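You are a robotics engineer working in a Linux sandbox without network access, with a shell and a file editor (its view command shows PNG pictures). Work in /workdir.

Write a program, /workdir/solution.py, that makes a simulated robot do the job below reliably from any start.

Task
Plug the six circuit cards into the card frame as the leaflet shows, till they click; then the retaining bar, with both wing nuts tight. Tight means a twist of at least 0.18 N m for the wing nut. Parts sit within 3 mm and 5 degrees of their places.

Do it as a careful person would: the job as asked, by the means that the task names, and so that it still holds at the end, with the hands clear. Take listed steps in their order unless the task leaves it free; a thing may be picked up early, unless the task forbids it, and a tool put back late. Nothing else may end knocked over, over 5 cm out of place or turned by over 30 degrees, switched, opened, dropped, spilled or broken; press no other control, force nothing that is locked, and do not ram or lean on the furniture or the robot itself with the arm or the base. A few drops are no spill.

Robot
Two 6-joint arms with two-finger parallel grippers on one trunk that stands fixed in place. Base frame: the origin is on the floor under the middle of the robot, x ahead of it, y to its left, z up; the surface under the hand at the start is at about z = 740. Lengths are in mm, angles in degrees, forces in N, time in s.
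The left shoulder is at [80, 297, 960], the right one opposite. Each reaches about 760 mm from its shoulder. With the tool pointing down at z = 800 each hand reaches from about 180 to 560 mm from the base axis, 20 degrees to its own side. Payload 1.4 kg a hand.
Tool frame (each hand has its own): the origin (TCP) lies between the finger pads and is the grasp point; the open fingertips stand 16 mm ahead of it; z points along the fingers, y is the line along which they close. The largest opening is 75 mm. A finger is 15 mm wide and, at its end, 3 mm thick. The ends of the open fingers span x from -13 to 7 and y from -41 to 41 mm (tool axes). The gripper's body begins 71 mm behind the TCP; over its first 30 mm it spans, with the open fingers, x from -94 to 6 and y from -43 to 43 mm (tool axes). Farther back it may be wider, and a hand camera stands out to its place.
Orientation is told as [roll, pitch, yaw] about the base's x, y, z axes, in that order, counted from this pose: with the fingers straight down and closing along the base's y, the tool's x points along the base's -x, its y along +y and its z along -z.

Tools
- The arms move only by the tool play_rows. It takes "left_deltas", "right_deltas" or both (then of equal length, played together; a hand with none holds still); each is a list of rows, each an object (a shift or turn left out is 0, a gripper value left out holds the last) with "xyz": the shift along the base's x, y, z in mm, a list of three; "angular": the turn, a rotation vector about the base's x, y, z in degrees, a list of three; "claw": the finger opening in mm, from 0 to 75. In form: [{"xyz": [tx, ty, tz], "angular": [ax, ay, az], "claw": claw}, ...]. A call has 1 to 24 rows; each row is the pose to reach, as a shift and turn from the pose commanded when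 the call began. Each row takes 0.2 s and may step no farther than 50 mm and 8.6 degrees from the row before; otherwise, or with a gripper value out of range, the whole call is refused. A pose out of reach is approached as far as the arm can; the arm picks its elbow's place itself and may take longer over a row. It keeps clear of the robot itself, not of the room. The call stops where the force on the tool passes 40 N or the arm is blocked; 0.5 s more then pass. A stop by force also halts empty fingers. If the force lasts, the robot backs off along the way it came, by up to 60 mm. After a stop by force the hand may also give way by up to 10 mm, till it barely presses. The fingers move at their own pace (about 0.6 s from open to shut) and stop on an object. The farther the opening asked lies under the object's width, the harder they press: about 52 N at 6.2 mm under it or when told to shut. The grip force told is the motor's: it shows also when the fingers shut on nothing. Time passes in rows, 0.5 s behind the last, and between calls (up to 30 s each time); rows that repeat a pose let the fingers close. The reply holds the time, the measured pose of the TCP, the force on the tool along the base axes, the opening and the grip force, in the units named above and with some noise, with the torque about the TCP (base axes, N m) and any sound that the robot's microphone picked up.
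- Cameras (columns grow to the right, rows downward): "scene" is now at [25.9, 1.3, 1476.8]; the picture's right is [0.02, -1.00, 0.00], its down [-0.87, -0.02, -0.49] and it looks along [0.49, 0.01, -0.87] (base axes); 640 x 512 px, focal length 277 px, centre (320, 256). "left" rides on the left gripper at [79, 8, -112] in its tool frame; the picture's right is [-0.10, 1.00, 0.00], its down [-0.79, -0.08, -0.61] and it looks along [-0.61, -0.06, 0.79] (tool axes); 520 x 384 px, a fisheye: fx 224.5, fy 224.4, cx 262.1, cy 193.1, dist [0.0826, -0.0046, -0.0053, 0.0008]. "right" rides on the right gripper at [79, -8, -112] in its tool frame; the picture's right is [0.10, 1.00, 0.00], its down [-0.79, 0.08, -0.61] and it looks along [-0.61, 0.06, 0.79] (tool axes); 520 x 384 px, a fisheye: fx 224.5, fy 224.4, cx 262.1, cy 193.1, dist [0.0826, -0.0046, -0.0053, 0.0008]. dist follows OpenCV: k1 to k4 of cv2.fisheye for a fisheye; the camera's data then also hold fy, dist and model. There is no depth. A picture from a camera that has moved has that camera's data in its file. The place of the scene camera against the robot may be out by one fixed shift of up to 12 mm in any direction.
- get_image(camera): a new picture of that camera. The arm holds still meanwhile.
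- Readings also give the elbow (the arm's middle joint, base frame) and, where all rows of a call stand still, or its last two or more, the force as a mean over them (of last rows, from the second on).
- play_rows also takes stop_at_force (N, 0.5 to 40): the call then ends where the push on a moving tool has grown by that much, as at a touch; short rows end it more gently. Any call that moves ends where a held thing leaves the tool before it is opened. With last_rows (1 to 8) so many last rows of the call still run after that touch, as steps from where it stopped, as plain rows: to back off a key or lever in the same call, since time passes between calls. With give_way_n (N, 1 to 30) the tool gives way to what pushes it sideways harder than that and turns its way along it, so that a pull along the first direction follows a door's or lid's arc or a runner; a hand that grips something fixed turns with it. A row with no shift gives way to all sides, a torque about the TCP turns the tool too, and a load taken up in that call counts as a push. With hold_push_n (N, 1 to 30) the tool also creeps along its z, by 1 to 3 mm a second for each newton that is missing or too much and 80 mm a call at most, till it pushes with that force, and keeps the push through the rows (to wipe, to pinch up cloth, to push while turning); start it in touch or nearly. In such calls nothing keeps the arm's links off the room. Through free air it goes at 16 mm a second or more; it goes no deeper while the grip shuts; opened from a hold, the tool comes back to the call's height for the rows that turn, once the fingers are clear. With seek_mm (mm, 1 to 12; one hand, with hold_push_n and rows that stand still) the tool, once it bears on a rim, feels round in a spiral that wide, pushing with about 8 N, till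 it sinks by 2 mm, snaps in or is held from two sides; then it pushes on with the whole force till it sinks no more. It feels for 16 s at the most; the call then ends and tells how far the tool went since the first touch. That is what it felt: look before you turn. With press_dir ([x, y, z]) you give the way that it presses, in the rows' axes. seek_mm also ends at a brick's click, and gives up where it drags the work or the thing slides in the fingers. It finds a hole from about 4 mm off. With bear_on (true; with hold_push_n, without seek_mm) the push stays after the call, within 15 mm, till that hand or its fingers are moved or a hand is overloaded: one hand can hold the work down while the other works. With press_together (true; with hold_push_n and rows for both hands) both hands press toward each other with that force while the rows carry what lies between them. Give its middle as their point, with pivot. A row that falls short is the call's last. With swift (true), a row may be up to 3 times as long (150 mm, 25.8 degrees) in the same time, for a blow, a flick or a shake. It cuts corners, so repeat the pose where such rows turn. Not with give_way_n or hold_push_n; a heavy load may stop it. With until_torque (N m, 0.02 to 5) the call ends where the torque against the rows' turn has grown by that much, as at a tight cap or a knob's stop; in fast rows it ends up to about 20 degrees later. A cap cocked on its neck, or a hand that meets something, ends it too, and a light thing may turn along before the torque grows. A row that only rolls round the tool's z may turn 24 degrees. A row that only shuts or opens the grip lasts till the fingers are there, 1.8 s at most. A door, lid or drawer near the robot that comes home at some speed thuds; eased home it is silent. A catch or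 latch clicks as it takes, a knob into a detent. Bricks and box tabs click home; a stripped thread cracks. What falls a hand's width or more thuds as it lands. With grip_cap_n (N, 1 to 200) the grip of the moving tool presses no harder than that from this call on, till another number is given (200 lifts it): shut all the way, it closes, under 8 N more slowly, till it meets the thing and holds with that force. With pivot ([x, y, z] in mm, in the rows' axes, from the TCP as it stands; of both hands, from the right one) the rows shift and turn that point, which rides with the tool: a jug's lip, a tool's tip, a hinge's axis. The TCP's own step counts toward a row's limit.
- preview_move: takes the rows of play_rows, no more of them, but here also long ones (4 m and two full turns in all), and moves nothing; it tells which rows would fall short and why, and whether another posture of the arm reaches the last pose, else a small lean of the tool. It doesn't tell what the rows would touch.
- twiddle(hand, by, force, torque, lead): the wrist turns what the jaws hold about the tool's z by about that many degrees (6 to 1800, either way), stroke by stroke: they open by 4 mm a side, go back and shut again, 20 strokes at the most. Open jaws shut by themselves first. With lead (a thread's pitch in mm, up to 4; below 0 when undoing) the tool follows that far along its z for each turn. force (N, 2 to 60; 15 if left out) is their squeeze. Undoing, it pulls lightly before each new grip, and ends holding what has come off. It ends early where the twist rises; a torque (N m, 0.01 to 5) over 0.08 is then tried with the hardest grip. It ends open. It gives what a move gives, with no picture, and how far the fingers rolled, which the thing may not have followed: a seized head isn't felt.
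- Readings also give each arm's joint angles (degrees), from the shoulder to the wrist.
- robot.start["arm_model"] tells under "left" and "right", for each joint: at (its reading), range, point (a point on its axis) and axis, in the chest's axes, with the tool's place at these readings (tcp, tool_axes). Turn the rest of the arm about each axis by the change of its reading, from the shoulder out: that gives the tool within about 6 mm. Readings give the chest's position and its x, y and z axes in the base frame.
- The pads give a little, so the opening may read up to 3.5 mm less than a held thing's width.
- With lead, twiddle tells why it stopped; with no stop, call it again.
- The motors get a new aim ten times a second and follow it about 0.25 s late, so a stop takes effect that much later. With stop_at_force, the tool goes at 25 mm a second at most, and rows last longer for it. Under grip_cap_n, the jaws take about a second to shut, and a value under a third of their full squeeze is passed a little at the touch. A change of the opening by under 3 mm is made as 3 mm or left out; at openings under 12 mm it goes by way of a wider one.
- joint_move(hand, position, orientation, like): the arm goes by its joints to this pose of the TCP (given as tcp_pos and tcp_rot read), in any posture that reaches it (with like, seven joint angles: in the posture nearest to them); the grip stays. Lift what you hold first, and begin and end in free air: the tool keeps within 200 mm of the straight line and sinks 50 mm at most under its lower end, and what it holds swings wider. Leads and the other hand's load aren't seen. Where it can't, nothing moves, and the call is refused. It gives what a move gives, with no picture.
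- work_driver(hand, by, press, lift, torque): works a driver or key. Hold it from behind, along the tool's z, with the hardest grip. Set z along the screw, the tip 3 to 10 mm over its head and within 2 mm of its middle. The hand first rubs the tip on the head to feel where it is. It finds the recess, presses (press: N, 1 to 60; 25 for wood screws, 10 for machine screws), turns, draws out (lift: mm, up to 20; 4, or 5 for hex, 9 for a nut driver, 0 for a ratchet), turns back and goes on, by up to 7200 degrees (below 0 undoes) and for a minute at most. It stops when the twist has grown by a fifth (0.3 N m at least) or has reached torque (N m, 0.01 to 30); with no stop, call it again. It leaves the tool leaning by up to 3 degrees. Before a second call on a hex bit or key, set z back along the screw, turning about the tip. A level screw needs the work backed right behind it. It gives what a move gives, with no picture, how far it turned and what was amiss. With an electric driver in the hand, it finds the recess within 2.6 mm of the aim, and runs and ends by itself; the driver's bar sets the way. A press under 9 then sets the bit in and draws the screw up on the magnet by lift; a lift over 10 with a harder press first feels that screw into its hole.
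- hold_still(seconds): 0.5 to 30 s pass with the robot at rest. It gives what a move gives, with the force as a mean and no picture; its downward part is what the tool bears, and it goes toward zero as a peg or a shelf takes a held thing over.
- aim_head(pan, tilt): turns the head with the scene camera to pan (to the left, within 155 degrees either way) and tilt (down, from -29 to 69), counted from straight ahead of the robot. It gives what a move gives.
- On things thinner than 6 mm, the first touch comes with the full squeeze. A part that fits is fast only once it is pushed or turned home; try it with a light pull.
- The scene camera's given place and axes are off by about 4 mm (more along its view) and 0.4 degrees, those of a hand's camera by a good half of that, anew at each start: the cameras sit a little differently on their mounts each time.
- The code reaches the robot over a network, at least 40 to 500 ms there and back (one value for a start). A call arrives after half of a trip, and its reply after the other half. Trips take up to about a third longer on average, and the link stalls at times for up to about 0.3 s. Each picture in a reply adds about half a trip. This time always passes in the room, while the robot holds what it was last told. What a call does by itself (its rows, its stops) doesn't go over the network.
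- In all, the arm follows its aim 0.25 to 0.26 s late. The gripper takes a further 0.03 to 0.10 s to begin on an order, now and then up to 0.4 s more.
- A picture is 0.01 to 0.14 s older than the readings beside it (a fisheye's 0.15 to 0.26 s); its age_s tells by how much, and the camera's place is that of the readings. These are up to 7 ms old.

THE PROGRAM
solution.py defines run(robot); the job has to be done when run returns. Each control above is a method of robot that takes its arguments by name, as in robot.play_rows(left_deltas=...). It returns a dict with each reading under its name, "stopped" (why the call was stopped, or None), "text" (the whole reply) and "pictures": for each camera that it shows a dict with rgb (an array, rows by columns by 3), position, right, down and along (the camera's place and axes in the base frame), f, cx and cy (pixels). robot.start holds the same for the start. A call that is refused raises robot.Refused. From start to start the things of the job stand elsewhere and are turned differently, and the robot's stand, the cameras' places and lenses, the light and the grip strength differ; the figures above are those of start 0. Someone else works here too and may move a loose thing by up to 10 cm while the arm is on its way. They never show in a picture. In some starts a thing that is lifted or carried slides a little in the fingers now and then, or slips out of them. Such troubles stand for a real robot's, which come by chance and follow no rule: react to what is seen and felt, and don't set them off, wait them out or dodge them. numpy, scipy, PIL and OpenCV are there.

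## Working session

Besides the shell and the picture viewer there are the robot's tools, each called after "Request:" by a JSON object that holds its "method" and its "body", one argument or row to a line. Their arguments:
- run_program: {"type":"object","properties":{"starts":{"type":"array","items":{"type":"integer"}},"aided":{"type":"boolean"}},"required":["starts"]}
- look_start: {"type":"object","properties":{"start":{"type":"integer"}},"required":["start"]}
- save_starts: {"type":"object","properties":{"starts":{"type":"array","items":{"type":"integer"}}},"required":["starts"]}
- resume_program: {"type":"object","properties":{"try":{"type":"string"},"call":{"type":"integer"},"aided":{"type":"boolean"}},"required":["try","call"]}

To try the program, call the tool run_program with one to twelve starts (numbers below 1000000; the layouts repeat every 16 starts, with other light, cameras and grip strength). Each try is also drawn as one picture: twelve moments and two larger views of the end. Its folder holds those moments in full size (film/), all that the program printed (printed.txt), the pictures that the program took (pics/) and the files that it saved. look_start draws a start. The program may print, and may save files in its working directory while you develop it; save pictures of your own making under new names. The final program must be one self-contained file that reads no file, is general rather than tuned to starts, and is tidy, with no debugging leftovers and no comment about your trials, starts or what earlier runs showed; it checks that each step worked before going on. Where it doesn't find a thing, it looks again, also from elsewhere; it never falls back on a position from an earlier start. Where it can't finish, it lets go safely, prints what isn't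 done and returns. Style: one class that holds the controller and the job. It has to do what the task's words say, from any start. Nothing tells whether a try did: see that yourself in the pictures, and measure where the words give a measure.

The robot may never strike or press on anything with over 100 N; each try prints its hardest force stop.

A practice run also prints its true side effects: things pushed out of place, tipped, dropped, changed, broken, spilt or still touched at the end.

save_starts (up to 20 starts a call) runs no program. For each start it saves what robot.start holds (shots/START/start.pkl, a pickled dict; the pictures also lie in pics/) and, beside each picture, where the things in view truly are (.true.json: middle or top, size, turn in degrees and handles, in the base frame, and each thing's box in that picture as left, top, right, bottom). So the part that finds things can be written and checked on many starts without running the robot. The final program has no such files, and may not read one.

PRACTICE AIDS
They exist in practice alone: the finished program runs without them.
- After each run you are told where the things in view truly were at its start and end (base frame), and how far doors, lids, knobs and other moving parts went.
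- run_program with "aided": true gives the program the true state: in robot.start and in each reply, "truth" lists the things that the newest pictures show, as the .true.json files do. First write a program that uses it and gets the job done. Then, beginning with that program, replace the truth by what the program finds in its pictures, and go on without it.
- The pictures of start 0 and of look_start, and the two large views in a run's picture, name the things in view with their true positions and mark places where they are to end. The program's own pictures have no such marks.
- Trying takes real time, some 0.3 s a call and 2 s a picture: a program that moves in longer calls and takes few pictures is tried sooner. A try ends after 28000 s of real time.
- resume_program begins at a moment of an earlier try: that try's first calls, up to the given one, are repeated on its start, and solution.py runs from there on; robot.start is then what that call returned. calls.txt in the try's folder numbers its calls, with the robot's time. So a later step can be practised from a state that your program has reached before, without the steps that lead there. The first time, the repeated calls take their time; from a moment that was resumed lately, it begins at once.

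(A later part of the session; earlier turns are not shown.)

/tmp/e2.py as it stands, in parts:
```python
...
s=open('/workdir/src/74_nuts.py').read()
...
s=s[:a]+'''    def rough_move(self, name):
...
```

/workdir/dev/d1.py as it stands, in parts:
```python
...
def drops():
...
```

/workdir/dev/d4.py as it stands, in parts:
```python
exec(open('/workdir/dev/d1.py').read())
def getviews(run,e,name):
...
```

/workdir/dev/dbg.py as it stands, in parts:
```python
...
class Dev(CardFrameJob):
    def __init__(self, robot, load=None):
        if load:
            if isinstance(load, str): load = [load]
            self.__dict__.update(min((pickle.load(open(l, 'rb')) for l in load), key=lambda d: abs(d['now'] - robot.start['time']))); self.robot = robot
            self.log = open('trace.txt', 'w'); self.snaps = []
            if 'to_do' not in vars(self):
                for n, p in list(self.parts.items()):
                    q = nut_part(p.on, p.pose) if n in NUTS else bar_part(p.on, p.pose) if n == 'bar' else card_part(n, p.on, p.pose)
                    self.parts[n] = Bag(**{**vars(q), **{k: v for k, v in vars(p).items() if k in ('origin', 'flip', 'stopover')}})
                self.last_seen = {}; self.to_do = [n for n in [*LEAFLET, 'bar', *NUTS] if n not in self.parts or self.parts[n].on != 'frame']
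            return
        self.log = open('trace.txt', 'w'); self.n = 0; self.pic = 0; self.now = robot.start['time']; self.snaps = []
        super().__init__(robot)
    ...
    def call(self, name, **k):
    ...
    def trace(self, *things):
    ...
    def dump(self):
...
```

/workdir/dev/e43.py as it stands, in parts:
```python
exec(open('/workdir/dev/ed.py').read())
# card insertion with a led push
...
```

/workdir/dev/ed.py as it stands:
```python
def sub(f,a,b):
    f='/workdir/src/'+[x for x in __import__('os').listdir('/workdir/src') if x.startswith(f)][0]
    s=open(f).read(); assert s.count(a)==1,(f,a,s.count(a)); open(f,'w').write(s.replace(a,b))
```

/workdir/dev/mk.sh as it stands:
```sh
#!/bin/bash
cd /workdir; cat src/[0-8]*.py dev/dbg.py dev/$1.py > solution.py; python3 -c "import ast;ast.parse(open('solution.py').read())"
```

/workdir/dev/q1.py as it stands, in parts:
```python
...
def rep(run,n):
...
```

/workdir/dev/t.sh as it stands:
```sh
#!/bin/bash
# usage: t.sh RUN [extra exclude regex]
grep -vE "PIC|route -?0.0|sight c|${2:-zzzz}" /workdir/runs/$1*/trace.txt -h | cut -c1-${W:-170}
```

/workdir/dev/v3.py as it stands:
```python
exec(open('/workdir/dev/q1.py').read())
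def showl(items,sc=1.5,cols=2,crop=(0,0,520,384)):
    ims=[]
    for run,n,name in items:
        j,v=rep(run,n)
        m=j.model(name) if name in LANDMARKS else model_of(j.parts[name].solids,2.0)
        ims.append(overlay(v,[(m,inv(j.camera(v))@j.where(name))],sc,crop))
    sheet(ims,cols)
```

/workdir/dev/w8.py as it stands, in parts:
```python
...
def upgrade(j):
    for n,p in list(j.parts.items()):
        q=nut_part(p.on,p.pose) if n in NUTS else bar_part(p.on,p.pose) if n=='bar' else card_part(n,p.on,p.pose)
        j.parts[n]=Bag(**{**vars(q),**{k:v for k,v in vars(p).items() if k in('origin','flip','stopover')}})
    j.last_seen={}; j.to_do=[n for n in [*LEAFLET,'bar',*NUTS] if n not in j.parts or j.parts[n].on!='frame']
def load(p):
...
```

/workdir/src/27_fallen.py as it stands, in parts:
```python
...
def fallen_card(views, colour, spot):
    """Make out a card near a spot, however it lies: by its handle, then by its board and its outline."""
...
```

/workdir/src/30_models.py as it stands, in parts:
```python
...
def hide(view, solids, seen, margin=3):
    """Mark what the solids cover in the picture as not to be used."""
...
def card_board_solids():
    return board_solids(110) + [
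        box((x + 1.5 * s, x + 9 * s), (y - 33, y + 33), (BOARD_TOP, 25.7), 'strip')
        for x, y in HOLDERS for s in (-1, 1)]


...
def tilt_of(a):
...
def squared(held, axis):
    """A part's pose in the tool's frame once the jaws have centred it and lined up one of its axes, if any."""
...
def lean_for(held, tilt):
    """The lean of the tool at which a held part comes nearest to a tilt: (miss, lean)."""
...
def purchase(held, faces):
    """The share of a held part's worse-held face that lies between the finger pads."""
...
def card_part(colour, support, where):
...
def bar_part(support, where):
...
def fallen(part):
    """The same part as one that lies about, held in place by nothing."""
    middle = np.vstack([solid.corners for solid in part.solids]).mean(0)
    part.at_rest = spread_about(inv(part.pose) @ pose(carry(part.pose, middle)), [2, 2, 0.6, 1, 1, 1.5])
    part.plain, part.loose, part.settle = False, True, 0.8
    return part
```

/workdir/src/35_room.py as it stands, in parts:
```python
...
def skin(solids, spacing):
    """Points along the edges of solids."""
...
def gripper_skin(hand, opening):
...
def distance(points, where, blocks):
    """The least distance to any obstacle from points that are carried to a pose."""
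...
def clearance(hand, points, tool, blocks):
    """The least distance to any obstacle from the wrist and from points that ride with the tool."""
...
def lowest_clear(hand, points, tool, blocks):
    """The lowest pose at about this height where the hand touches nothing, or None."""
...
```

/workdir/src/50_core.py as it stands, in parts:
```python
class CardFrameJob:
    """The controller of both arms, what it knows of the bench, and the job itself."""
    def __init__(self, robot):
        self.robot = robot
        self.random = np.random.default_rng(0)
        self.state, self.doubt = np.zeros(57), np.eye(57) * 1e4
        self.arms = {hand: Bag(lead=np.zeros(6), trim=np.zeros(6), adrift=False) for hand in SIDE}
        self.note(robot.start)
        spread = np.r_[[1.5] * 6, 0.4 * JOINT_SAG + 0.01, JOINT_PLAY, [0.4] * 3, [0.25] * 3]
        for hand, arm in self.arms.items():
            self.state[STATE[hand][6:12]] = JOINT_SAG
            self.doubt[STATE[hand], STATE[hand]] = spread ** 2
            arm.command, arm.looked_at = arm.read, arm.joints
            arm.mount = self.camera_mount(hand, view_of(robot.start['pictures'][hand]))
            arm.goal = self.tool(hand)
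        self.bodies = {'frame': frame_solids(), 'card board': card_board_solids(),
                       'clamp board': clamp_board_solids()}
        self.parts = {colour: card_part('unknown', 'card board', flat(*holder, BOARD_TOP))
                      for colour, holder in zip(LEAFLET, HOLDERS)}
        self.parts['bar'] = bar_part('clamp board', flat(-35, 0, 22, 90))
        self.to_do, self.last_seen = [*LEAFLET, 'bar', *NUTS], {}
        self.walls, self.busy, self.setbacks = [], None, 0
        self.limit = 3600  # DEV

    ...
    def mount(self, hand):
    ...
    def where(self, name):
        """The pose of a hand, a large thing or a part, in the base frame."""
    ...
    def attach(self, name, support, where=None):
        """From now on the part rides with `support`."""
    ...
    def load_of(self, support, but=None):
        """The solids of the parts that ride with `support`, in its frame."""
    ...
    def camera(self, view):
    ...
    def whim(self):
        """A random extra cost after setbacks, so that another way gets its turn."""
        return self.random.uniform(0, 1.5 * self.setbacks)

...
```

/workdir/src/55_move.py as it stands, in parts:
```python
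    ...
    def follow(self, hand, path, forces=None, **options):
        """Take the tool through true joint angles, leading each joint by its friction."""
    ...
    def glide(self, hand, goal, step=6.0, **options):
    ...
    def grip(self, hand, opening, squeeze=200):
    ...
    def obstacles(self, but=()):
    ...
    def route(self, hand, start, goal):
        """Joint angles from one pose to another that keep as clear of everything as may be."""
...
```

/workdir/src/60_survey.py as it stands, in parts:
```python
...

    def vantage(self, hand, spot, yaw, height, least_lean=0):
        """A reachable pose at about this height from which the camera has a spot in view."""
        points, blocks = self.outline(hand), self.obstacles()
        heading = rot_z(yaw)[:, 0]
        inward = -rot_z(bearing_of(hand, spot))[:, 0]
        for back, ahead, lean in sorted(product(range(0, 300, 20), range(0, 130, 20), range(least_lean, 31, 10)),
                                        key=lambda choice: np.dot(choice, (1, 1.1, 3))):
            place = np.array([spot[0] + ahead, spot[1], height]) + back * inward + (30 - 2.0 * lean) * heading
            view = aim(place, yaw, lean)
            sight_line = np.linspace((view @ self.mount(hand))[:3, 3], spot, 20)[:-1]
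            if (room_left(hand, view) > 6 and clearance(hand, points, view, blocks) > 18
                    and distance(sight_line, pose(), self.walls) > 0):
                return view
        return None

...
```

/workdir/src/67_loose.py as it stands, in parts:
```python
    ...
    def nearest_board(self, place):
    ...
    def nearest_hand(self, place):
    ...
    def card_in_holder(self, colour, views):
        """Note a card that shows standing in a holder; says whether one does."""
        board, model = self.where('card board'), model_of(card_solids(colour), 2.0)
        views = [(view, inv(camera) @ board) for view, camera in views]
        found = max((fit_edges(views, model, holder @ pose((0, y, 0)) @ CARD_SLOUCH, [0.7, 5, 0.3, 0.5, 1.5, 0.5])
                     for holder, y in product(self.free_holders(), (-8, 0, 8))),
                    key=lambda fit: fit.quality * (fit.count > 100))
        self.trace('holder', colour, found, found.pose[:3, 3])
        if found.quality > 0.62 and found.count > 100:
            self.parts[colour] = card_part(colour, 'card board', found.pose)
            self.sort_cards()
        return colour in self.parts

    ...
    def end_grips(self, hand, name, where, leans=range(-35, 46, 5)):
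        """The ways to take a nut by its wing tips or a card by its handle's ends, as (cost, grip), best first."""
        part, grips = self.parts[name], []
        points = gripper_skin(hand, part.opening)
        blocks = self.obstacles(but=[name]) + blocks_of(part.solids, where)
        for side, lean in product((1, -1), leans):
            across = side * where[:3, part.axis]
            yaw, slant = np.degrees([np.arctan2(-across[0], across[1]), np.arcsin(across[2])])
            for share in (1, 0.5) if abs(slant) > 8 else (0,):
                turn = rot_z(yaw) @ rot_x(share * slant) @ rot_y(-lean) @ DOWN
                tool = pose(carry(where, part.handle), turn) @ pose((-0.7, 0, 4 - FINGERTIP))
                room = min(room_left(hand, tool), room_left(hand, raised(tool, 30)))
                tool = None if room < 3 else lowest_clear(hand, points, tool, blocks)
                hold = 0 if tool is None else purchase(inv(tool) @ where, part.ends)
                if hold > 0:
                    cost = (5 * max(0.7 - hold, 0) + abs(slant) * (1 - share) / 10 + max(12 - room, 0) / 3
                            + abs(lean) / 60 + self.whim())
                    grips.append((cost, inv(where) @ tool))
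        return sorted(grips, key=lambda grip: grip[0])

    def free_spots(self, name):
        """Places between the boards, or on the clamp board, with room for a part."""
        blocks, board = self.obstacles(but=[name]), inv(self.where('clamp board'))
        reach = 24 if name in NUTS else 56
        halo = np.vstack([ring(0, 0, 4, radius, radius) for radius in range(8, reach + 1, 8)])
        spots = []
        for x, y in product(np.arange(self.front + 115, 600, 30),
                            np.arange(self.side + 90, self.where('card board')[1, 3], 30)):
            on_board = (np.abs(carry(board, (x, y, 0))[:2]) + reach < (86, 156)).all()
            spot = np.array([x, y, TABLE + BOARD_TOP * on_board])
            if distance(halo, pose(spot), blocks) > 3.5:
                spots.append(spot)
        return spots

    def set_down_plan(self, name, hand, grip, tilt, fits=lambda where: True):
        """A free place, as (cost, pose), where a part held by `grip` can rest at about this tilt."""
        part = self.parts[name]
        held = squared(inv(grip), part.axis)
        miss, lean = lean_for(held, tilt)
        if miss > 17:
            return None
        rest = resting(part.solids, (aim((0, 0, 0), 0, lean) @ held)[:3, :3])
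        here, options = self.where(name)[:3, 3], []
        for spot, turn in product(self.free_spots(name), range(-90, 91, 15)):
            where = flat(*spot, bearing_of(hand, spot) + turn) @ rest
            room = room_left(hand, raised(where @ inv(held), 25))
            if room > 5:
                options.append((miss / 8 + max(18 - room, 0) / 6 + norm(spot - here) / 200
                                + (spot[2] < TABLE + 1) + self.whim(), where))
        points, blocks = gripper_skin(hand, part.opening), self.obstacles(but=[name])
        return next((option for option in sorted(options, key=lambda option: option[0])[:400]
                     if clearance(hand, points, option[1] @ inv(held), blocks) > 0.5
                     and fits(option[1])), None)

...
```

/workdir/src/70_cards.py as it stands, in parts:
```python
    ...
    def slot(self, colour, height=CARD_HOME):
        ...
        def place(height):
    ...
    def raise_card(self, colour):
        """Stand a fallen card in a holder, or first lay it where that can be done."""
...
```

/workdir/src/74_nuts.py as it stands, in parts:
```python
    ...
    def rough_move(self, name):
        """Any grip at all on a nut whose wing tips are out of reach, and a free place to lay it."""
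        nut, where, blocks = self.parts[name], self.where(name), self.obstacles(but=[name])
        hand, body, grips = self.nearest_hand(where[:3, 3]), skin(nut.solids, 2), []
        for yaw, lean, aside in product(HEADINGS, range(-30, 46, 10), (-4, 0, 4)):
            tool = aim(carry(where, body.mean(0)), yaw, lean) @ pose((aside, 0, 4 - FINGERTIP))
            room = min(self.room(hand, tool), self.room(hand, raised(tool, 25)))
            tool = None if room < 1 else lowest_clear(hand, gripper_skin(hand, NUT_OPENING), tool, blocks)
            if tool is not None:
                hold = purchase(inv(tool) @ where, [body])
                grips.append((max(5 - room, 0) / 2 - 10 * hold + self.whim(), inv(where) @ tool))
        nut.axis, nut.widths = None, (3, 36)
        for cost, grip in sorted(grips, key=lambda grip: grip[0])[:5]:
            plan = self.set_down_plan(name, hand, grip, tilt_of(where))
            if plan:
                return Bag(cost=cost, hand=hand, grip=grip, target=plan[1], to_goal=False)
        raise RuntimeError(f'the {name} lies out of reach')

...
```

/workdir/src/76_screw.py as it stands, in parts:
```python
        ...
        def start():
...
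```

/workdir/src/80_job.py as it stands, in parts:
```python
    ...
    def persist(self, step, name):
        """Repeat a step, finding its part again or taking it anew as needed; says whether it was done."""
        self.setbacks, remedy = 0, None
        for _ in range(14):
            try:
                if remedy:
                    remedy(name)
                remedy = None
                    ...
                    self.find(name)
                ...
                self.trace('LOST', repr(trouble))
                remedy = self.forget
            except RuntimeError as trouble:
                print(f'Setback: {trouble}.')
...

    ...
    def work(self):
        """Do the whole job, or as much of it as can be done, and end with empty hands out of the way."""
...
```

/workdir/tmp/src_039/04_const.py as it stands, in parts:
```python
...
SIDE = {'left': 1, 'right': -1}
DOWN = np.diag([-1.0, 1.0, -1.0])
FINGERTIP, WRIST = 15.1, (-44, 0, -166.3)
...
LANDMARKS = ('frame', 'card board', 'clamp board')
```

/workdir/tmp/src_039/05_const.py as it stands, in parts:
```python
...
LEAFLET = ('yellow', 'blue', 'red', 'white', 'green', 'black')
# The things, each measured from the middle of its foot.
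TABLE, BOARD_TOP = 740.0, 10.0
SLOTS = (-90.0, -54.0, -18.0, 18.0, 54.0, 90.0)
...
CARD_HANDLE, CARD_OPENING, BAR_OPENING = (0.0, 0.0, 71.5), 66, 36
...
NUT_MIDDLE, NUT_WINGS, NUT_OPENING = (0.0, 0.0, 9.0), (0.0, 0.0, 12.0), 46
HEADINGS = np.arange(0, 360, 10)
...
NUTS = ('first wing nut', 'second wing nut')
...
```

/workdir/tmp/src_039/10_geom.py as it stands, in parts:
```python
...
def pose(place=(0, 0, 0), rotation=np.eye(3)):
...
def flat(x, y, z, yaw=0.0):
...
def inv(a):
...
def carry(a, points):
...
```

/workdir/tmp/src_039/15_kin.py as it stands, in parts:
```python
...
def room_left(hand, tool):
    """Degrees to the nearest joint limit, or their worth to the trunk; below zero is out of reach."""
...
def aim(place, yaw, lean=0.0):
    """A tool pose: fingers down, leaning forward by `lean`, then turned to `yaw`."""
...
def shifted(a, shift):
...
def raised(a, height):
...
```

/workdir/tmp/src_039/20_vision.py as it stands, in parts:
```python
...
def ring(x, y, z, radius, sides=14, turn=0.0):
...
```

```bash
cd /workdir && W=170 dev/t.sh 040 "sight|miss|twist|route" | head -70; echo; W=170 dev/t.sh 041 "sight|miss|twist|route" | head -50
```

```text
424 887s SAVE before second wing nut 424 wall 2 cpu 0
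424 887s plan namespace(cost=np.float64(2.0531452361175466), hand='right', lean=5, first=np.int64(130), sweep=180)
424 887s MOVE right False -2.09 [ 296.83 -135.72 756.57] 74.78 [ 34. 29. 135. 34. 79. 32.]
429 902s TRUTH wing nut (187.0, -162.0, 749.0, 33.0, 75)
429 902s refit second wing nut q0.27 n147 [-1.08 0.51 -0.04 0.38 1.01 0.11]
429 902s LOST LookupError('the second wing nut is not where it was')
432 906s places [(0.39, array([ 172., -163.])), (0.09, array([ 149., -122.])), (0.07, array([ 182., -119.])), (0.06, array([ 130., -109.]))]
434 911s places [(0.4, array([ 173., -164.])), (0.15, array([ 129., -130.])), (0.13, array([ 141., -201.]))]
434 911s study second wing nut 0.3993708 q0.70 n329 73.60 [ 4. -165.6 6.64]
434 911s plan namespace(cost=np.float64(2.002966446633681), hand='right', lean=5, first=np.int64(130), sweep=180)
434 911s MOVE right False -1.91 [ 296.87 -135.81 756.59] 73.60 [ 33. 28. 135. 34. 79. 32.]
438 922s refit second wing nut q0.26 n158 [-1.2 0.73 -0.49 0.53 1.19 0.16]
438 922s LOST LookupError('the second wing nut is not where it was')
441 926s places [(0.38, array([ 172., -163.])), (0.09, array([ 148., -200.])), (0.09, array([ 149., -118.])), (0.08, array([ 182., -110.]))]
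443 930s places [(0.41, array([ 173., -168.])), (0.18, array([ 131., -129.])), (0.12, array([ 141., -201.]))]
443 930s study second wing nut 0.4037536 q0.70 n323 75.03 [ 3.96 -165.84 6.54]
443 930s plan namespace(cost=np.float64(1.9734531728742808), hand='right', lean=5, first=np.int64(130), sweep=180)
443 930s MOVE right False -1.29 [ 296.77 -135.67 756.62] 75.03 [ 31. 37. 126. 43. 75. 27.]
447 942s refit second wing nut q0.68 n161 [-0.16 -0.13 0.49 -0.22 -0.21 0.14]
450 949s refit second wing nut q0.63 n162 [ 0.16 -0.14 -0.34 -0.14 0.36 0.4 ]
452 954s width0 16.60
452 954s at [ 2.18 -2.19 2.91 0.01 1.3 0.91]
453 955s width 16.30
455 957s TRUTH wing nut (187.0, -163.0, 770.0, 34.0, 80)
455 957s TRUTH wing nut (219.0, 122.0, 866.0, 33.0, 0)
455 957s refit second wing nut q0.42 n101 [-0.49 -0.36 1.39 -0.19 0.02 0.08]
455 957s refit second wing nut q0.63 n101 [-4.77 -3.96 0.62 -1.33 0.13 1.45]
455 957s in hand [-1. -2.8 5.49 0.37 -1.91 0.32]
457 962s TRUTH wing nut (305.0, -143.0, 797.0, -21.0, 80)
457 962s refit second wing nut q0.73 n92 [ 0.24 -0.46 0.59 -0.06 0.1 0.07]
459 965s TRUTH wing nut (305.0, -144.0, 765.0, -21.0, 80)
459 965s TRUTH wing nut (219.0, 122.0, 866.0, 33.0, 0)
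459 965s refit second wing nut q0.59 n87 [-0.05 0. 0.12 0.03 0.05 -0.01]
459 965s refit second wing nut q0.63 n88 [-2.23 -3.51 -0.8 -0.3 -0.27 1.33]
460 968s lowered [ 0.05 -0.44 -0.09 0.13 0.2 0.03] [-1.5, -0.1, 1.2]
465 975s TRUTH wing nut (308.0, -148.0, 756.0, -26.0, 90)
465 975s places [(0.61, array([ 298., -152.])), (0.15, array([253., -98.])), (0.06, array([343., -95.]))]
467 979s places [(0.53, array([ 296., -150.])), (0.11, array([ 252., -110.]))]
467 979s study second wing nut 0.47245586 q0.76 n322 91.39 [-19.23 -37.01 15.99]
467 979s plan namespace(cost=np.float64(2.0077607398579986), hand='right', lean=5, first=np.int64(130), sweep=180)
467 979s MOVE right False 3.23 [ 293.5 -145.72 751.76] 16.39 [ 21. 12. 159. -23. 65. -35.]
470 988s refit second wing nut q0.68 n157 [ 0.54 0.06 -1.61 -0.27 1. 0.12]
472 991s refit second wing nut q0.59 n156 [-0.29 0.04 0.45 -0.3 0.91 0.52]
474 995s width0 31.80
474 995s at [-1.19 1.84 1.41 -0.2 -1.12 0.92]
475 996s width 31.10
477 999s TRUTH wing nut (308.0, -147.0, 781.0, -26.0, 90)
477 999s TRUTH wing nut (219.0, 122.0, 866.0, 33.0, 0)
477 999s refit second wing nut q0.65 n150 [ 0.13 1.04 -0.49 0.95 -0.13 -0.74]
477 999s in hand [-0.71 -0.24 -0.4 -0.48 -0.95 0.57]
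480 1006s TRUTH wing nut (304.0, -140.0, 797.0, -149.0, 14)
480 1006s refit second wing nut q0.66 n154 [-0.14 -0.03 -0.05 -0.18 -0.1 -0.27]
482 1010s TRUTH wing nut (306.0, -141.0, 765.0, -149.0, 14)
482 1010s TRUTH wing nut (219.0, 122.0, 866.0, 33.0, 0)
482 1010s refit second wing nut q0.55 n154 [-0.04 0.06 -0.11 -0.16 -0.08 -0.23]
482 1010s refit second wing nut q0.61 n152 [-0.21 -2.16 -5.58 -2.34 -0.24 -1.59]
484 1014s TRUTH wing nut (304.0, -141.0, 770.0, -149.0, 14)
484 1014s refit second wing nut q0.68 n148 [-0.01 -0.01 -0.01 0. -0.01 -0.15]
485 1016s lowered [ 0.09 -0.02 -0.14 -0.06 -0.11 0.14] [-1.6, -0.1, 0.3]
490 1023s TRUTH wing nut (306.0, -143.0, 759.0, -149.0, 0)
490 1023s TRUTH wing nut (219.0, 122.0, 866.0, 33.0, 0)
490 1023s places [(0.5, array([ 297., -148.])), (0.13, array([ 253., -138.]))]
492 1028s places [(0.44, array([ 294., -145.])), (0.12, array([ 254., -103.]))]
492 1028s study second wing nut 0.4286281 q0.75 n338 3.47 [-14.71 -43.66 10.54]
492 1028s plan namespace(cost=np.float64(1.972554733160571), hand='right', lean=5, first=np.int64(130), sweep=180)
492 1028s MOVE right True 1.01 [0. 0. 0.] 170.00 [ 30. 21. 132. 27. 100. 90.]
496 1039s refit second wing nut q0.72 n171 [-0.05 -0.2 0.06 -0.11 -0.77 -0.79]
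498 1043s refit second wing nut q0.56 n162 [-0. -0. 0.04 -0.08 -0.58 0.41]
500 1047s width0 31.40
500 1047s at [ 1.04 -0.97 1.93 0.9 0.01 0.23]

155 337s SAVE before bar 155 wall 302 cpu 1
155 337s grip bar 4.23 ('left', np.float64(140.0), array([-42.41,   0.  ,  11.6 ]), 0)
157 342s refit bar q0.54 n607 [-0.48 0.11 0.1 -0.05 -0.04 0.1 ]
160 347s refit bar q0.69 n370 [ 0.49 0.25 -0.03 0. 0.01 0.02]
162 351s refit bar q0.63 n239 [ 0.09 -0.11 0.09 0.01 -0. -0.08]
162 351s at [-0.42 0.02 0.04 0.04 -0.12 -0.05]
163 353s width 17.10
164 355s STOPPED stopped in row 7 (left hand): the held thing left the tool; the commanded pose is now the measured one
164 355s TEXT stopped in row 7 (left hand): the held thing left the tool; the commanded pose is now the measured one
164 355s cut
164 355s LOST LookupError('the bar has slipped')
172 377s TRUTH retaining bar (468.0, -166.0, 765.0, -2.0, 0)
176 385s fallen bar q0.75 n1043 [ 469.19 -162.7 763.57] 0.85
176 385s grip bar 4.00 ('left', np.float64(140.0), array([42.41, -0.  , 11.6 ]), 180)
183 413s refit bar q0.70 n342 [-0.78 -0.17 -1.2 -0.36 0.35 -0.14]
188 426s refit bar q0.64 n253 [-0.66 -0.03 0.58 0.42 0.49 0.17]
190 430s width0 18.00
190 430s at [ 4.77 1.71 4.56 -0.45 0.7 0.55]
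191 431s width 17.40
193 434s TRUTH retaining bar (465.0, -161.0, 789.0, -3.0, 1)
193 434s refit bar q0.73 n195 [-0.05 0.38 -0.49 0.32 -0.33 -0.53]
193 434s in hand [0.09 0.05 0.24 0.58 0.33 0.21]
195 439s TRUTH retaining bar (465.0, 83.0, 896.0, -27.0, 2)
195 439s refit bar q0.77 n195 [ 0.1 0.07 -0.23 0.05 -0.12 0.01]
200 450s TRUTH retaining bar (467.0, 84.0, 872.0, -27.0, 1)
200 450s refit bar q0.74 n198 [ 0.25 -0.07 0.21 0.09 0.16 0.08]
202 454s TRUTH retaining bar (468.0, 81.0, 871.0, -27.0, 1)
202 454s refit bar q0.74 n198 [ 0.1 -0.09 0.25 0.07 0.1 0.05]
203 457s lowered [ 0.06 0.08 -1.42 -0.15 -0.27 0.11] [0.9, 0.9, 0.3]
204 457s TRUTH retaining bar (469.0, 81.0, 860.0, -27.0, 1)
204 457s refit bar q0.74 n184 [ 0.07 -0.04 -0.14 0.03 -0.16 0.03]
204 457s holes [[ 0.29 -0.1 -11.42] [ 0.28 0.47 -9.52]]
205 460s lowered [-1.14 0.37 1. 0. -0.05 0.08] [0.1, 0.8, 0.6]
206 460s TRUTH retaining bar (470.0, 80.0, 853.0, -27.0, 1)
206 460s refit bar q0.76 n169 [-0.02 -0.02 -0.01 -0.02 -0. 0.03]
206 460s end [[-1.13 -0.01 -0.05] [-1.13 0.64 0.12]]
210 472s END wall 426 cpu 14
```

```bash
cd /workdir && grep -E "^(429|438|447) " runs/040_start101/trace.txt | cut -c1-200; python3 - <<'EOF'
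exec(open('/workdir/dev/v3.py').read())
showl([('040',429,NUTS[1]),('040',447,NUTS[1])],sc=1.5)
EOF
```

```text
429 902s PIC right
429 902s sight clamp board q0.76 n122 [-0.56 -0.64 0.74 0.22 -0.1 0.41] 1.27
429 902s sight frame q0.73 n1199 [-0.62 -0.55 0.71 -0.05 0.19 -0.09] 2.16
429 902s TRUTH wing nut (187.0, -162.0, 749.0, 33.0, 75)
429 902s refit second wing nut q0.27 n147 [-1.08 0.51 -0.04 0.38 1.01 0.11]
429 902s LOST LookupError('the second wing nut is not where it was')
438 922s PIC right
438 922s sight clamp board q0.73 n125 [-0.78 -0.48 -0.11 0.22 -0.12 0.49] 1.95
438 922s sight frame q0.73 n1238 [-0.34 -0.59 -0.37 -0.21 0.28 -0.03] 2.06
438 922s refit second wing nut q0.26 n158 [-1.2 0.73 -0.49 0.53 1.19 0.16]
438 922s LOST LookupError('the second wing nut is not where it was')
447 942s PIC right
447 942s sight clamp board q0.80 n107 [ 0.44 -0.8 -1.03 -0.29 -0.1 0.05] 0.41
447 942s sight frame q0.73 n1138 [-1.29 -1.21 -0.35 -0.38 0.2 0.21] 1.33
447 942s refit second wing nut q0.68 n161 [-0.16 -0.13 0.49 -0.22 -0.21 0.14]
```

View /workdir/tmp/m.png

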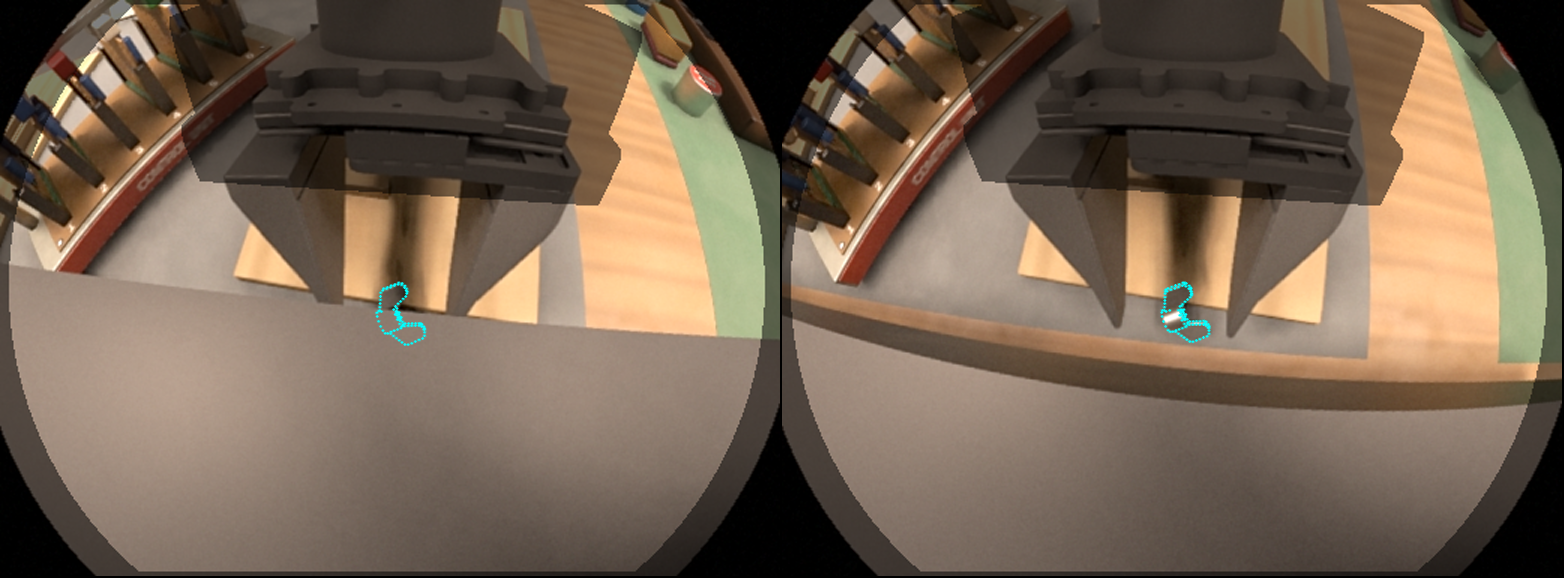

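```bash
cd /workdir && python3 - <<'EOF'
exec(open('/workdir/dev/ed.py').read())
sub('60','''            sight_line = np.linspace((view @ self.mount(hand))[:3, 3], spot, 20)[:-1]
            if (room_left(hand, view) > 6 and clearance(hand, points, view, blocks) > 18
                    and distance(sight_line, pose(), self.walls) > 0):
''','''            if (room_left(hand, view) > 6 and clearance(hand, points, view, blocks) > 18
                    and self.in_sight(hand, view, spot)):
''')
sub('60','''    def vantage(''','''    def in_sight(self, hand, tool, spot):
        """Whether the robot's own trunk leaves a spot free to the camera of a hand at this pose."""
        return distance(np.linspace((tool @ self.mount(hand))[:3, 3], spot, 20)[:-1], pose(), self.walls) > 0

    def vantage(''')
sub('67','''                tool = None if room < 3 else lowest_clear(hand, points, tool, blocks)
                hold = 0 if tool is None else purchase(inv(tool) @ where, part.ends)
''','''                if room < 3 or not self.in_sight(hand, tool, carry(where, part.handle)):
                    continue
                tool = lowest_clear(hand, points, tool, blocks)
                hold = 0 if tool is None else purchase(inv(tool) @ where, part.ends)
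''')
sub('74','''        hand, body, grips = self.nearest_hand(where[:3, 3]), skin(nut.solids, 2), []
        for yaw, lean, aside in product(HEADINGS, range(-30, 46, 10), (-4, 0, 4)):
            tool = aim(carry(where, body.mean(0)), yaw, lean) @ pose((aside, 0, 4 - FINGERTIP))
            room = min(self.room(hand, tool), self.room(hand, raised(tool, 25)))
            tool = None if room < 1 else lowest_clear(hand, gripper_skin(hand, NUT_OPENING), tool, blocks)
''','''        middle, body, grips = carry(where, NUT_MIDDLE), skin(nut.solids, 2), []
        hand = self.nearest_hand(middle)
        for yaw, lean, aside in product(HEADINGS, range(-35, 46, 5), (-4, 0, 4)):
            tool = aim(middle, yaw, lean) @ pose((aside, 0, 4 - FINGERTIP))
            room = min(self.room(hand, tool), self.room(hand, raised(tool, 25)))
            if room < 1 or not self.in_sight(hand, tool, middle):
                continue
            tool = lowest_clear(hand, gripper_skin(hand, NUT_OPENING), tool, blocks)
''')
sub('30','''    part.plain, part.loose, part.settle = False, True, 0.8
''','''    part.plain, part.loose = False, True
''')
sub('50','''        """A random extra cost after setbacks, so that another way gets its turn."""
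        return self.random.uniform(0, 1.5 * self.setbacks)''','''        """A random extra cost after mishaps, so that another way gets its turn."""
        return self.random.uniform(0, 1.5 * self.setbacks + 0.5 * self.losses)''')
sub('50','self.walls, self.busy, self.setbacks = [], None, 0','self.walls, self.busy, self.setbacks, self.losses = [], None, 0, 0')
sub('80','self.setbacks, remedy = 0, None','self.setbacks, self.losses, remedy = 0, 0, None')
sub('80','''                remedy = self.forget
''','''                self.losses, remedy = self.losses + 1, self.forget
''')
EOF
sed -i "s/self.last_seen = {};/self.last_seen = {}; self.losses = 0;/" dev/dbg.py; sed -i "s/j.last_seen={};/j.last_seen={}; j.losses=0;/" dev/w8.py; python3 dev/w8.py n | tail -3
cat > dev/d5.py <<'EOF'
exec(open('/workdir/dev/d1.py').read())
class Stop(Exception): pass
for (run,name),e in drops().items():
    t=e.truth
    if not t or name=='bar' or sys.argv[1:] and name not in sys.argv[1:]: continue
    views=[]
    for n in e.ns[:2]:
        j,v=rep(run,n); j.setbacks=j.losses=0
        for k,p in list(j.parts.items()): j.parts[k]=bar_part(p.on,p.pose) if k=='bar' else card_part(k,p.on,p.pose)
        for mark in LANDMARKS:
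            alike=[s for s in j.bodies[mark] if s.edges and mark=='frame' and name=='black']
            hide(v.beyond,j.load_of(mark)+alike,inv(j.camera(v))@j.where(mark),1)
        views.append((v.beyond,j.camera(v)))
    j.front,j.back,j.side=min(j.where(b)[0,3] for b in LANDMARKS[1:])-200,700,j.where('clamp board')[1,3]-200
    log=[]; j.trace=lambda *a: log.append(a); j.side_views=lambda *a: views; j.sort_cards=lambda: None
    t0=time.time(); place=np.r_[e.place[:2],TABLE]; out=''
    if j.card_in_holder(name,views): out='HOLDER'
    else:
        f=fallen_card(views,name,place)
        out='q%.2f'%(f.quality if f else 0)
        if f and f.quality>0.6:
            b=j.nearest_board(f.pose[:3,3]); j.parts[name]=fallen(card_part(name,b,inv(j.where(b))@f.pose))
    hq=log[0][2].quality
    if name in j.parts:
        out+=' err %s'%(carry(j.where(name),(0,0,39))-t['centre']).round()
        if j.parts[name].loose:
            def stop(*a): raise Stop
            j.take=stop; t1=time.time()
            try: j.raise_card(name)
            except Stop: r=log[-1]; out+=' %s goal=%s cost %.1f tilt %.0f griplean %.0f hold %.2f'%(r[1],r[2],r[3],r[5],r[6],r[7])
            except RuntimeError as x: out+=' NO MOVE'
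            out+=' plan %.0fs'%(time.time()-t1)
    print(run[9:],name,'z',t['centre'][2],'tilt',t['tilt'],'holder q%.2f'%hq,out,flush=True)
EOF
timeout 570 python3 dev/d5.py
```

```text
       [   0.  ,    0.  ,    0.  ,    1.  ]]), to_goal=False)
[-0. 35. -0.] [ 176.82 -161.73  765.43] 3.0104782751059815 0.9123903758574556 0.23901098901098902
[-16.26 -14.8   -1.58] [ 1.59 10.95 29.5 ]
0 blue z 749.0 tilt 94 holder q0.41 q0.81 err [ 5. -2.  1.] right goal=False cost 4.0 tilt 88 griplean 88 hold 0.50 plan 0s
0 white z 789.0 tilt 4 holder q0.82 HOLDER err [ 5. -2. -1.]
0 red z 789.0 tilt 4 holder q0.75 HOLDER err [ 5. -6.  0.]
0 green z 779.0 tilt 180 holder q0.65 HOLDER err [-253.  156.   10.]
1 white z 789.0 tilt 2 holder q0.66 HOLDER err [-2.  4. -0.]
1 yellow z 789.0 tilt 4 holder q0.80 HOLDER err [-121.   53.   -0.]
1 green z 789.0 tilt 4 holder q0.71 HOLDER err [-1.  4.  1.]
1 black z 53.0 tilt 90 holder q0.66 HOLDER err [320. 225. 736.]
16 yellow z 774.0 tilt 95 holder q0.12 q0.66 err [ 5. -0.  1.] NO MOVE plan 0s
16 white z 773.0 tilt 94 holder q0.23 q0.65 err [5. 0. 2.] NO MOVE plan 0s
16 blue z 745.0 tilt 85 holder q0.45 q0.66 err [ 6. -3. -2.] left goal=True cost 0.8 tilt 0 griplean 49 hold 0.67 plan 0s
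16 black z 767.0 tilt 59 holder q0.44 q0.56
2 black z 789.0 tilt 1 holder q0.74 HOLDER err [-3.  5.  0.]
2 yellow z 774.0 tilt 95 holder q0.62 HOLDER err [-130.   12.   15.]
2 red z 763.0 tilt 115 holder q0.77 HOLDER err [-127.   79.   26.]
25 white z 770.0 tilt 76 holder q0.20 q0.77 err [5. 5. 0.] NO MOVE plan 0s
25 blue z 758.0 tilt 109 holder q0.42 q0.81 err [5. 4. 2.] NO MOVE plan 0s
25 yellow z 778.0 tilt 129 holder q0.42 q0.78 err [5. 5. 2.] NO MOVE plan 0s
25 black z 780.0 tilt 152 holder q0.47 q0.78 err [6. 6. 1.] NO MOVE plan 0s
28 black z 788.0 tilt 9 holder q0.60 q0.44
28 blue z 749.0 tilt 93 holder q0.57 q0.62 err [-4. -1. -5.] right goal=False cost 3.5 tilt 91 griplean 71 hold 0.58 plan 5s
28 yellow z 769.0 tilt 85 holder q0.49 q0.74 err [-4. -5. -2.] NO MOVE plan 0s
28 green z 745.0 tilt 85 holder q0.55 q0.74 err [-7. -5. -1.] left goal=True cost 0.3 tilt 0 griplean 65 hold 0.75 plan 0s
4 black z 774.0 tilt 94 holder q0.22 q0.73 err [ 4. -6. -0.] NO MOVE plan 0s
4 red z 789.0 tilt 3 holder q0.71 HOLDER err [ 3. -9.  0.]
4 blue z 762.0 tilt 117 holder q0.65 HOLDER err [132.  17.  27.]
4 white z 772.0 tilt 89 holder q0.59 q0.75 err [ 2. -5.  2.] NO MOVE plan 0s
6 red z 789.0 tilt 4 holder q0.71 HOLDER err [ 9. -1.  0.]
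6 blue z 761.0 tilt 72 holder q0.57 q0.73 err [ 8.  2. -0.] right goal=False cost 3.8 tilt 91 griplean 61 hold 0.58 plan 3s
6 black z 773.0 tilt 90 holder q0.61 q0.47
6 green z 747.0 tilt 90 holder q0.64 HOLDER err [-77.  94.  42.]
```

```bash
cd /workdir && python3 - <<'EOF'
exec(open('/workdir/dev/v3.py').read())
for n in (429,438,447,450):
    j,v=rep('040',n); c=j.camera(v); m=carry(j.where(NUTS[1]),NUT_MIDDLE)
    print(n,c[:3,3],m,distance(np.linspace(c[:3,3],m,40)[:-1],pose(),j.walls))
EOF
sed -i 's/found.quality > 0.62 and found.count > 100/found.quality > 0.56 and found.count > 100/' src/67_loose.py
python3 - <<'EOF'
s=open('/workdir/dev/d5.py').read()
s=s.replace("if j.card_in_holder(name,views)","if t['centre'][2]>785 or t['centre'][2]<700: continue\n    if 0")
s=s.replace("    hq=log[0][2].quality\n","    hq=0\n")
s=s.replace("            def stop(*a)","            for k in [k for k in j.parts if k not in (name,'bar')]: j.attach(k,'frame',j.slot(k))\n            pickle.dump({k:v for k,v in vars(j).items() if not callable(v)},open(f'/workdir/tmp/drop_{run[9:]}_{name}.pkl','wb'))\n            def stop(*a)")
open('/workdir/dev/d6.py','w').write(s)
EOF
timeout 570 python3 dev/d6.py
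```

```text
429 [ 136.52 -164.72  919.56] [ 173.97 -162.02  749.04] -3.118326377645559
438 [ 136.16 -165.3   919.34] [ 173.93 -162.43  749.18] -3.3458012575083558
447 [ 163.82 -164.93  924.86] [ 173.62 -162.44  748.87] 12.770918483756827
450 [ 161.21 -166.61  901.17] [ 173.72 -162.97  748.83] 10.058086715244343
0 blue z 749.0 tilt 94 holder q0.00 q0.81 err [ 5. -2.  1.] right goal=False cost 4.0 tilt 88 griplean 88 hold 0.50 plan 5s
0 green z 779.0 tilt 180 holder q0.00 q0.78 err [ 6. -3. -0.] NO MOVE plan 0s
16 yellow z 774.0 tilt 95 holder q0.00 q0.66 err [ 5. -0.  1.] left goal=False cost 3.3 tilt 92 griplean 82 hold 0.58 plan 1s
16 white z 773.0 tilt 94 holder q0.00 q0.65 err [5. 0. 2.] left goal=True cost 0.5 tilt 0 griplean 62 hold 0.83 plan 0s
16 blue z 745.0 tilt 85 holder q0.00 q0.66 err [ 6. -3. -2.] left goal=True cost 0.3 tilt 0 griplean 64 hold 0.75 plan 0s
16 black z 767.0 tilt 59 holder q0.00 q0.56
2 yellow z 774.0 tilt 95 holder q0.00 q0.77 err [-2.  5.  3.] NO MOVE plan 1s
2 red z 763.0 tilt 115 holder q0.00 q0.80 err [-2.  5.  0.] NO MOVE plan 0s
25 white z 770.0 tilt 76 holder q0.00 q0.77 err [5. 5. 0.] left goal=True cost 0.3 tilt 0 griplean 59 hold 0.75 plan 0s
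25 blue z 758.0 tilt 109 holder q0.00 q0.81 err [5. 4. 2.] NO MOVE plan 0s
25 yellow z 778.0 tilt 129 holder q0.00 q0.78 err [5. 5. 2.] NO MOVE plan 0s
25 black z 780.0 tilt 152 holder q0.00 q0.78 err [6. 6. 1.] NO MOVE plan 0s
28 blue z 749.0 tilt 93 holder q0.00 q0.62 err [-4. -1. -5.] right goal=False cost 2.8 tilt 91 griplean 76 hold 0.58 plan 1s
28 yellow z 769.0 tilt 85 holder q0.00 q0.74 err [-4. -5. -2.] left goal=True cost 1.3 tilt 0 griplean 68 hold 0.58 plan 0s
28 green z 745.0 tilt 85 holder q0.00 q0.74 err [-7. -5. -1.] left goal=True cost 0.3 tilt 0 griplean 65 hold 0.75 plan 0s
4 black z 774.0 tilt 94 holder q0.00 q0.73 err [ 4. -6. -0.] NO MOVE plan 1s
4 blue z 762.0 tilt 117 holder q0.00 q0.79 err [ 2. -7.  1.] NO MOVE plan 0s
4 white z 772.0 tilt 89 holder q0.00 q0.75 err [ 2. -5.  2.] NO MOVE plan 0s
6 blue z 761.0 tilt 72 holder q0.00 q0.73 err [ 8.  2. -0.] right goal=False cost 3.6 tilt 91 griplean 61 hold 0.58 plan 1s
6 black z 773.0 tilt 90 holder q0.00 q0.47
6 green z 747.0 tilt 90 holder q0.00 q0.79 err [ 9. -3. -1.] left goal=False cost 3.4 tilt 90 griplean 120 hold 0.58 plan 2s
```

```bash
cd /workdir && cat > dev/d7.py <<'EOF'
exec(open('/workdir/dev/v3.py').read())
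def load(p):
    j=CardFrameJob.__new__(CardFrameJob); j.__dict__.update(pickle.load(open(p,'rb'))); j.trace=lambda *a: print(*a); return j
if __name__=='__main__' and sys.argv[1:]:
 for key in sys.argv[1:]:
  j=load(f'/workdir/tmp/drop_{key}.pkl'); name=key.split('_')[1]; w=j.where(name)
  print(key,'handle',carry(w,CARD_HANDLE).round(),'up',w[:3,2],'across',w[:3,1],'board',j.where('card board')[:2,3].round())
  for hand in SIDE:
    G=j.end_grips(hand,name,w); print('  ',hand,len(G),[(round(c,1),round(tilt_of(g@pose(rotation=DOWN))),round(purchase(inv(g),j.parts[name].ends),2)) for c,g in G[:12]])
    if G: print('     plans',[lean_for(squared(inv(g),1),90) for c,g in G[:6]], len(j.free_spots(name)))
EOF
python3 dev/d7.py 2_yellow 4_black 4_white 2_red 25_blue 4_blue 25_yellow 2>&1 | sed 's/np.float64//g'
```

```text
2_yellow handle [533. 248. 775.] up [ 0.19 -0.98 -0.05] across [ 0.98  0.19 -0.  ] board [489. 283.]
   left 17 [((0.0), 93, (0.75)), ((0.1), 88, (0.75)), ((0.1), 98, (0.83)), ((0.2), 103, (0.83)), ((0.3), 108, (0.83)), ((0.4), 113, (0.75)), ((0.4), 83, (0.75)), ((0.6), 118, (0.67)), ((1.1), 123, (0.58)), ((1.1), 83, (0.67)), ((1.2), 128, (0.58)), ((1.6), 88, (0.42))]
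     plans [((1.8695585490194446), 5), ((1.8695585490194446), 0), ((1.8695585490194446), 10), ((1.8695585490194446), 15), ((1.8695585490194446), 20), ((1.8695585490194446), 25)] 6
   right 0 []
4_black handle [411. 180. 768.] up [-0.06 -0.98 -0.16] across [ 1.   -0.06 -0.  ] board [506. 216.]
   left 4 [((1.1), 104, (0.5)), ((1.6), 109, (0.42)), ((1.7), 114, (0.42)), ((2.0), 89, (0.33))]
     plans [((0.6797398412516173), 15), ((0.6797398412516031), 20), ((0.6797398412516173), 25), ((0.6797398412516031), 0)] 21
   right 0 []
4_white handle [383. 100. 779.] up [-0.45 -0.88  0.16] across [ 0.89 -0.45  0.04] board [505. 216.]
   left 0 []
   right 0 []
2_red handle [523. 183. 748.] up [-0.01 -0.89 -0.45] across [-1.    0.02 -0.01] board [489. 282.]
   left 0 []
   right 0 []
25_blue handle [404. 216. 748.] up [ 0.15 -0.92 -0.36] across [0.99 0.14 0.05] board [501. 328.]
   left 0 []
   right 0 []
4_blue handle [401. 112. 747.] up [ 0.02 -0.88 -0.47] across [ 1.    0.03 -0.01] board [505. 217.]
   left 0 []
   right 0 []
25_yellow handle [527. 296. 759.] up [-0.01 -0.76 -0.65] across [ 1.   -0.02  0.01] board [501. 328.]
   left 0 []
   right 0 []
```

```bash
cd /workdir && python3 - <<'EOF'
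exec(open('/workdir/dev/ed.py').read())
sub('74','''        middle, body, grips = carry(where, NUT_MIDDLE), skin(nut.solids, 2), []
        hand = self.nearest_hand(middle)
''','''        body, grips = skin(nut.solids, 2), []
        middle = carry(where, body.mean(0))
        hand = self.nearest_hand(middle)
''')
sub('74',"max(5 - room, 0) / 2 - 10 * hold","max(5 - room, 0) / 4 - 10 * hold")
s=open('src/67_loose.py').read()
a=s.index('    def free_spots'); b=s.index('    def set_down_plan')
s=s[:a]+'''    def free_spots(self, name):
        """Places with room for a part: between the boards, on the clamp board, or for a card on the holders."""
        blocks, board = self.obstacles(but=[name]), inv(self.where('clamp board'))
        reach = 24 if name in NUTS else 56
        spots = [] if name in NUTS else [carry(self.where('card board'), (0, y, HOLDER_TOP)) for y in (-90, 30)]
        for x, y in product(np.arange(self.front + 115, 600, 30),
                            np.arange(self.side + 90, self.where('card board')[1, 3], 30)):
            on_board = (np.abs(carry(board, (x, y, 0))[:2]) + reach < (86, 156)).all()
            spots.append(np.array([x, y, TABLE + BOARD_TOP * on_board]))
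        halo = np.vstack([ring(0, 0, 4, radius, radius) for radius in range(8, reach + 1, 8)])
        return [spot for spot in spots if distance(halo, pose(spot), blocks) > 3.5]

'''+s[b:]
open('src/67_loose.py','w').write(s)
sub('05','TABLE, BOARD_TOP = 740.0, 10.0','TABLE, BOARD_TOP, HOLDER_TOP = 740.0, 10.0, 25.7')
sub('30','(BOARD_TOP, 25.7)','(BOARD_TOP, HOLDER_TOP)')
EOF
python3 dev/w8.py n | tail -2
cat > dev/d8.py <<'EOF'
exec(open('/workdir/dev/d7.py').read().split("if __name__=='__main__' and sys.argv[1:]:")[0])
class Stop(Exception): pass
for f in sorted(glob.glob('/workdir/tmp/drop_*.pkl')):
    j=load(f); name=f[:-4].split('_')[-1]; log=[]; j.trace=lambda *a: log.append(a)
    def stop(*a): raise Stop
    j.take=stop; t1=time.time()
    try: j.raise_card(name)
    except Stop: r=log[-1]; out=' %s goal=%s cost %.1f %s tilt %.0f griplean %.0f hold %.2f'%(r[1],r[2],r[3],r[4].round(),r[5],r[6],r[7])
    except RuntimeError as x: out=' NO MOVE'
    print(f[18:-4],'tilt %.0f'%tilt_of(j.where(name)),out,'%.0fs'%(time.time()-t1))
EOF
python3 dev/d8.py
```

```text
[-0. 25. -0.] [ 173.91 -159.68  763.62] 1.8545006882270059 -0.5452622581108386 0.3598901098901099
[-17.87 -16.86  -2.23] [ 4.51  8.89 26.53]
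0_blue tilt 98  left goal=False cost 2.0 [285. 254. 770.] tilt 88 griplean 128 hold 0.50 1s
0_green tilt 180  NO MOVE 0s
16_blue tilt 84  left goal=True cost 0.3 [  0. -90.  10.] tilt 0 griplean 64 hold 0.75 0s
16_white tilt 87  left goal=True cost 0.5 [  0. -90.  10.] tilt 0 griplean 62 hold 0.83 0s
16_yellow tilt 97  left goal=False cost 0.7 [425. 254. 774.] tilt 92 griplean 112 hold 0.75 2s
25_black tilt 153  NO MOVE 1s
25_blue tilt 111  NO MOVE 0s
25_white tilt 74  left goal=True cost 0.3 [-50. -90.  10.] tilt 0 griplean 59 hold 0.75 0s
25_yellow tilt 131  NO MOVE 0s
28_blue tilt 76  left goal=False cost 0.8 [250. 158. 773.] tilt 91 griplean 91 hold 0.75 0s
28_green tilt 80  left goal=True cost 0.3 [  0. -90.  10.] tilt 0 griplean 65 hold 0.75 0s
28_yellow tilt 83  left goal=True cost 1.3 [  0. -90.  10.] tilt 0 griplean 68 hold 0.58 0s
2_red tilt 117  NO MOVE 0s
2_yellow tilt 93  left goal=False cost 0.7 [518. 243. 769.] tilt 88 griplean 108 hold 0.83 1s
4_black tilt 99  left goal=False cost 1.4 [398. 185. 771.] tilt 89 griplean 104 hold 0.50 2s
4_blue tilt 118  NO MOVE 0s
4_white tilt 81  NO MOVE 1s
6_blue tilt 71  right goal=False cost 1.5 [320. 278. 773.] tilt 91 griplean 61 hold 0.58 1s
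6_green tilt 90  left goal=False cost 2.2 [417. 199. 771.] tilt 90 griplean 120 hold 0.58 2s
```

```bash
cd /workdir && python3 - <<'EOF'
exec(open('/workdir/dev/ed.py').read())
sub('30','[2, 2, 0.6, 1, 1, 1.5]','[2, 2, 1.5, 2, 2, 2]')
EOF
cat > dev/x45.py <<'EOF'
CAP=1300
def main(j):
    rng=np.random.default_rng(int(j.robot.start['left_tcp_pos'][0]*10))
    order=rng.permutation(6); todo={LEAFLET[order[0]]:'lift',LEAFLET[order[1]]:'carry','bar':'carry'}
    take=j.take
    def drop(hand,name,grip,rise):
        mode=todo.pop(name,None)
        take(hand,name,grip,rise)
        if not mode: return
        w=j.where(name); goal=j.arms[hand].goal
        if mode=='lift': j.glide(hand,shifted(goal,w[:3,0]*rng.uniform(-6,6)))
        else:
            to=(j.slot(name,80) if name in LEAFLET else raised(j.where('frame'),130))@inv(j.parts[name].pose) if name!='bar' else (j.where('frame')@flat(0,0,135,j.parts['bar'].flip))@inv(j.parts[name].pose)
            path=j.route(hand,goal,to); j.follow(hand,path[:max(1,int(len(path)*rng.uniform(0.2,0.9)))])
        j.trace('DROP',name,mode,j.where(name)[:3,3])
        j.grip(hand,70 if name in LEAFLET else 40); j.call('hold_still',seconds=0.5); j.grip(hand,0)
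        raise LookupError('dropped')
    j.take=drop
    j.to_do=[*LEAFLET,'bar']
    j.work()
EOF
dev/mk.sh x45
```

```text
(no output)
```

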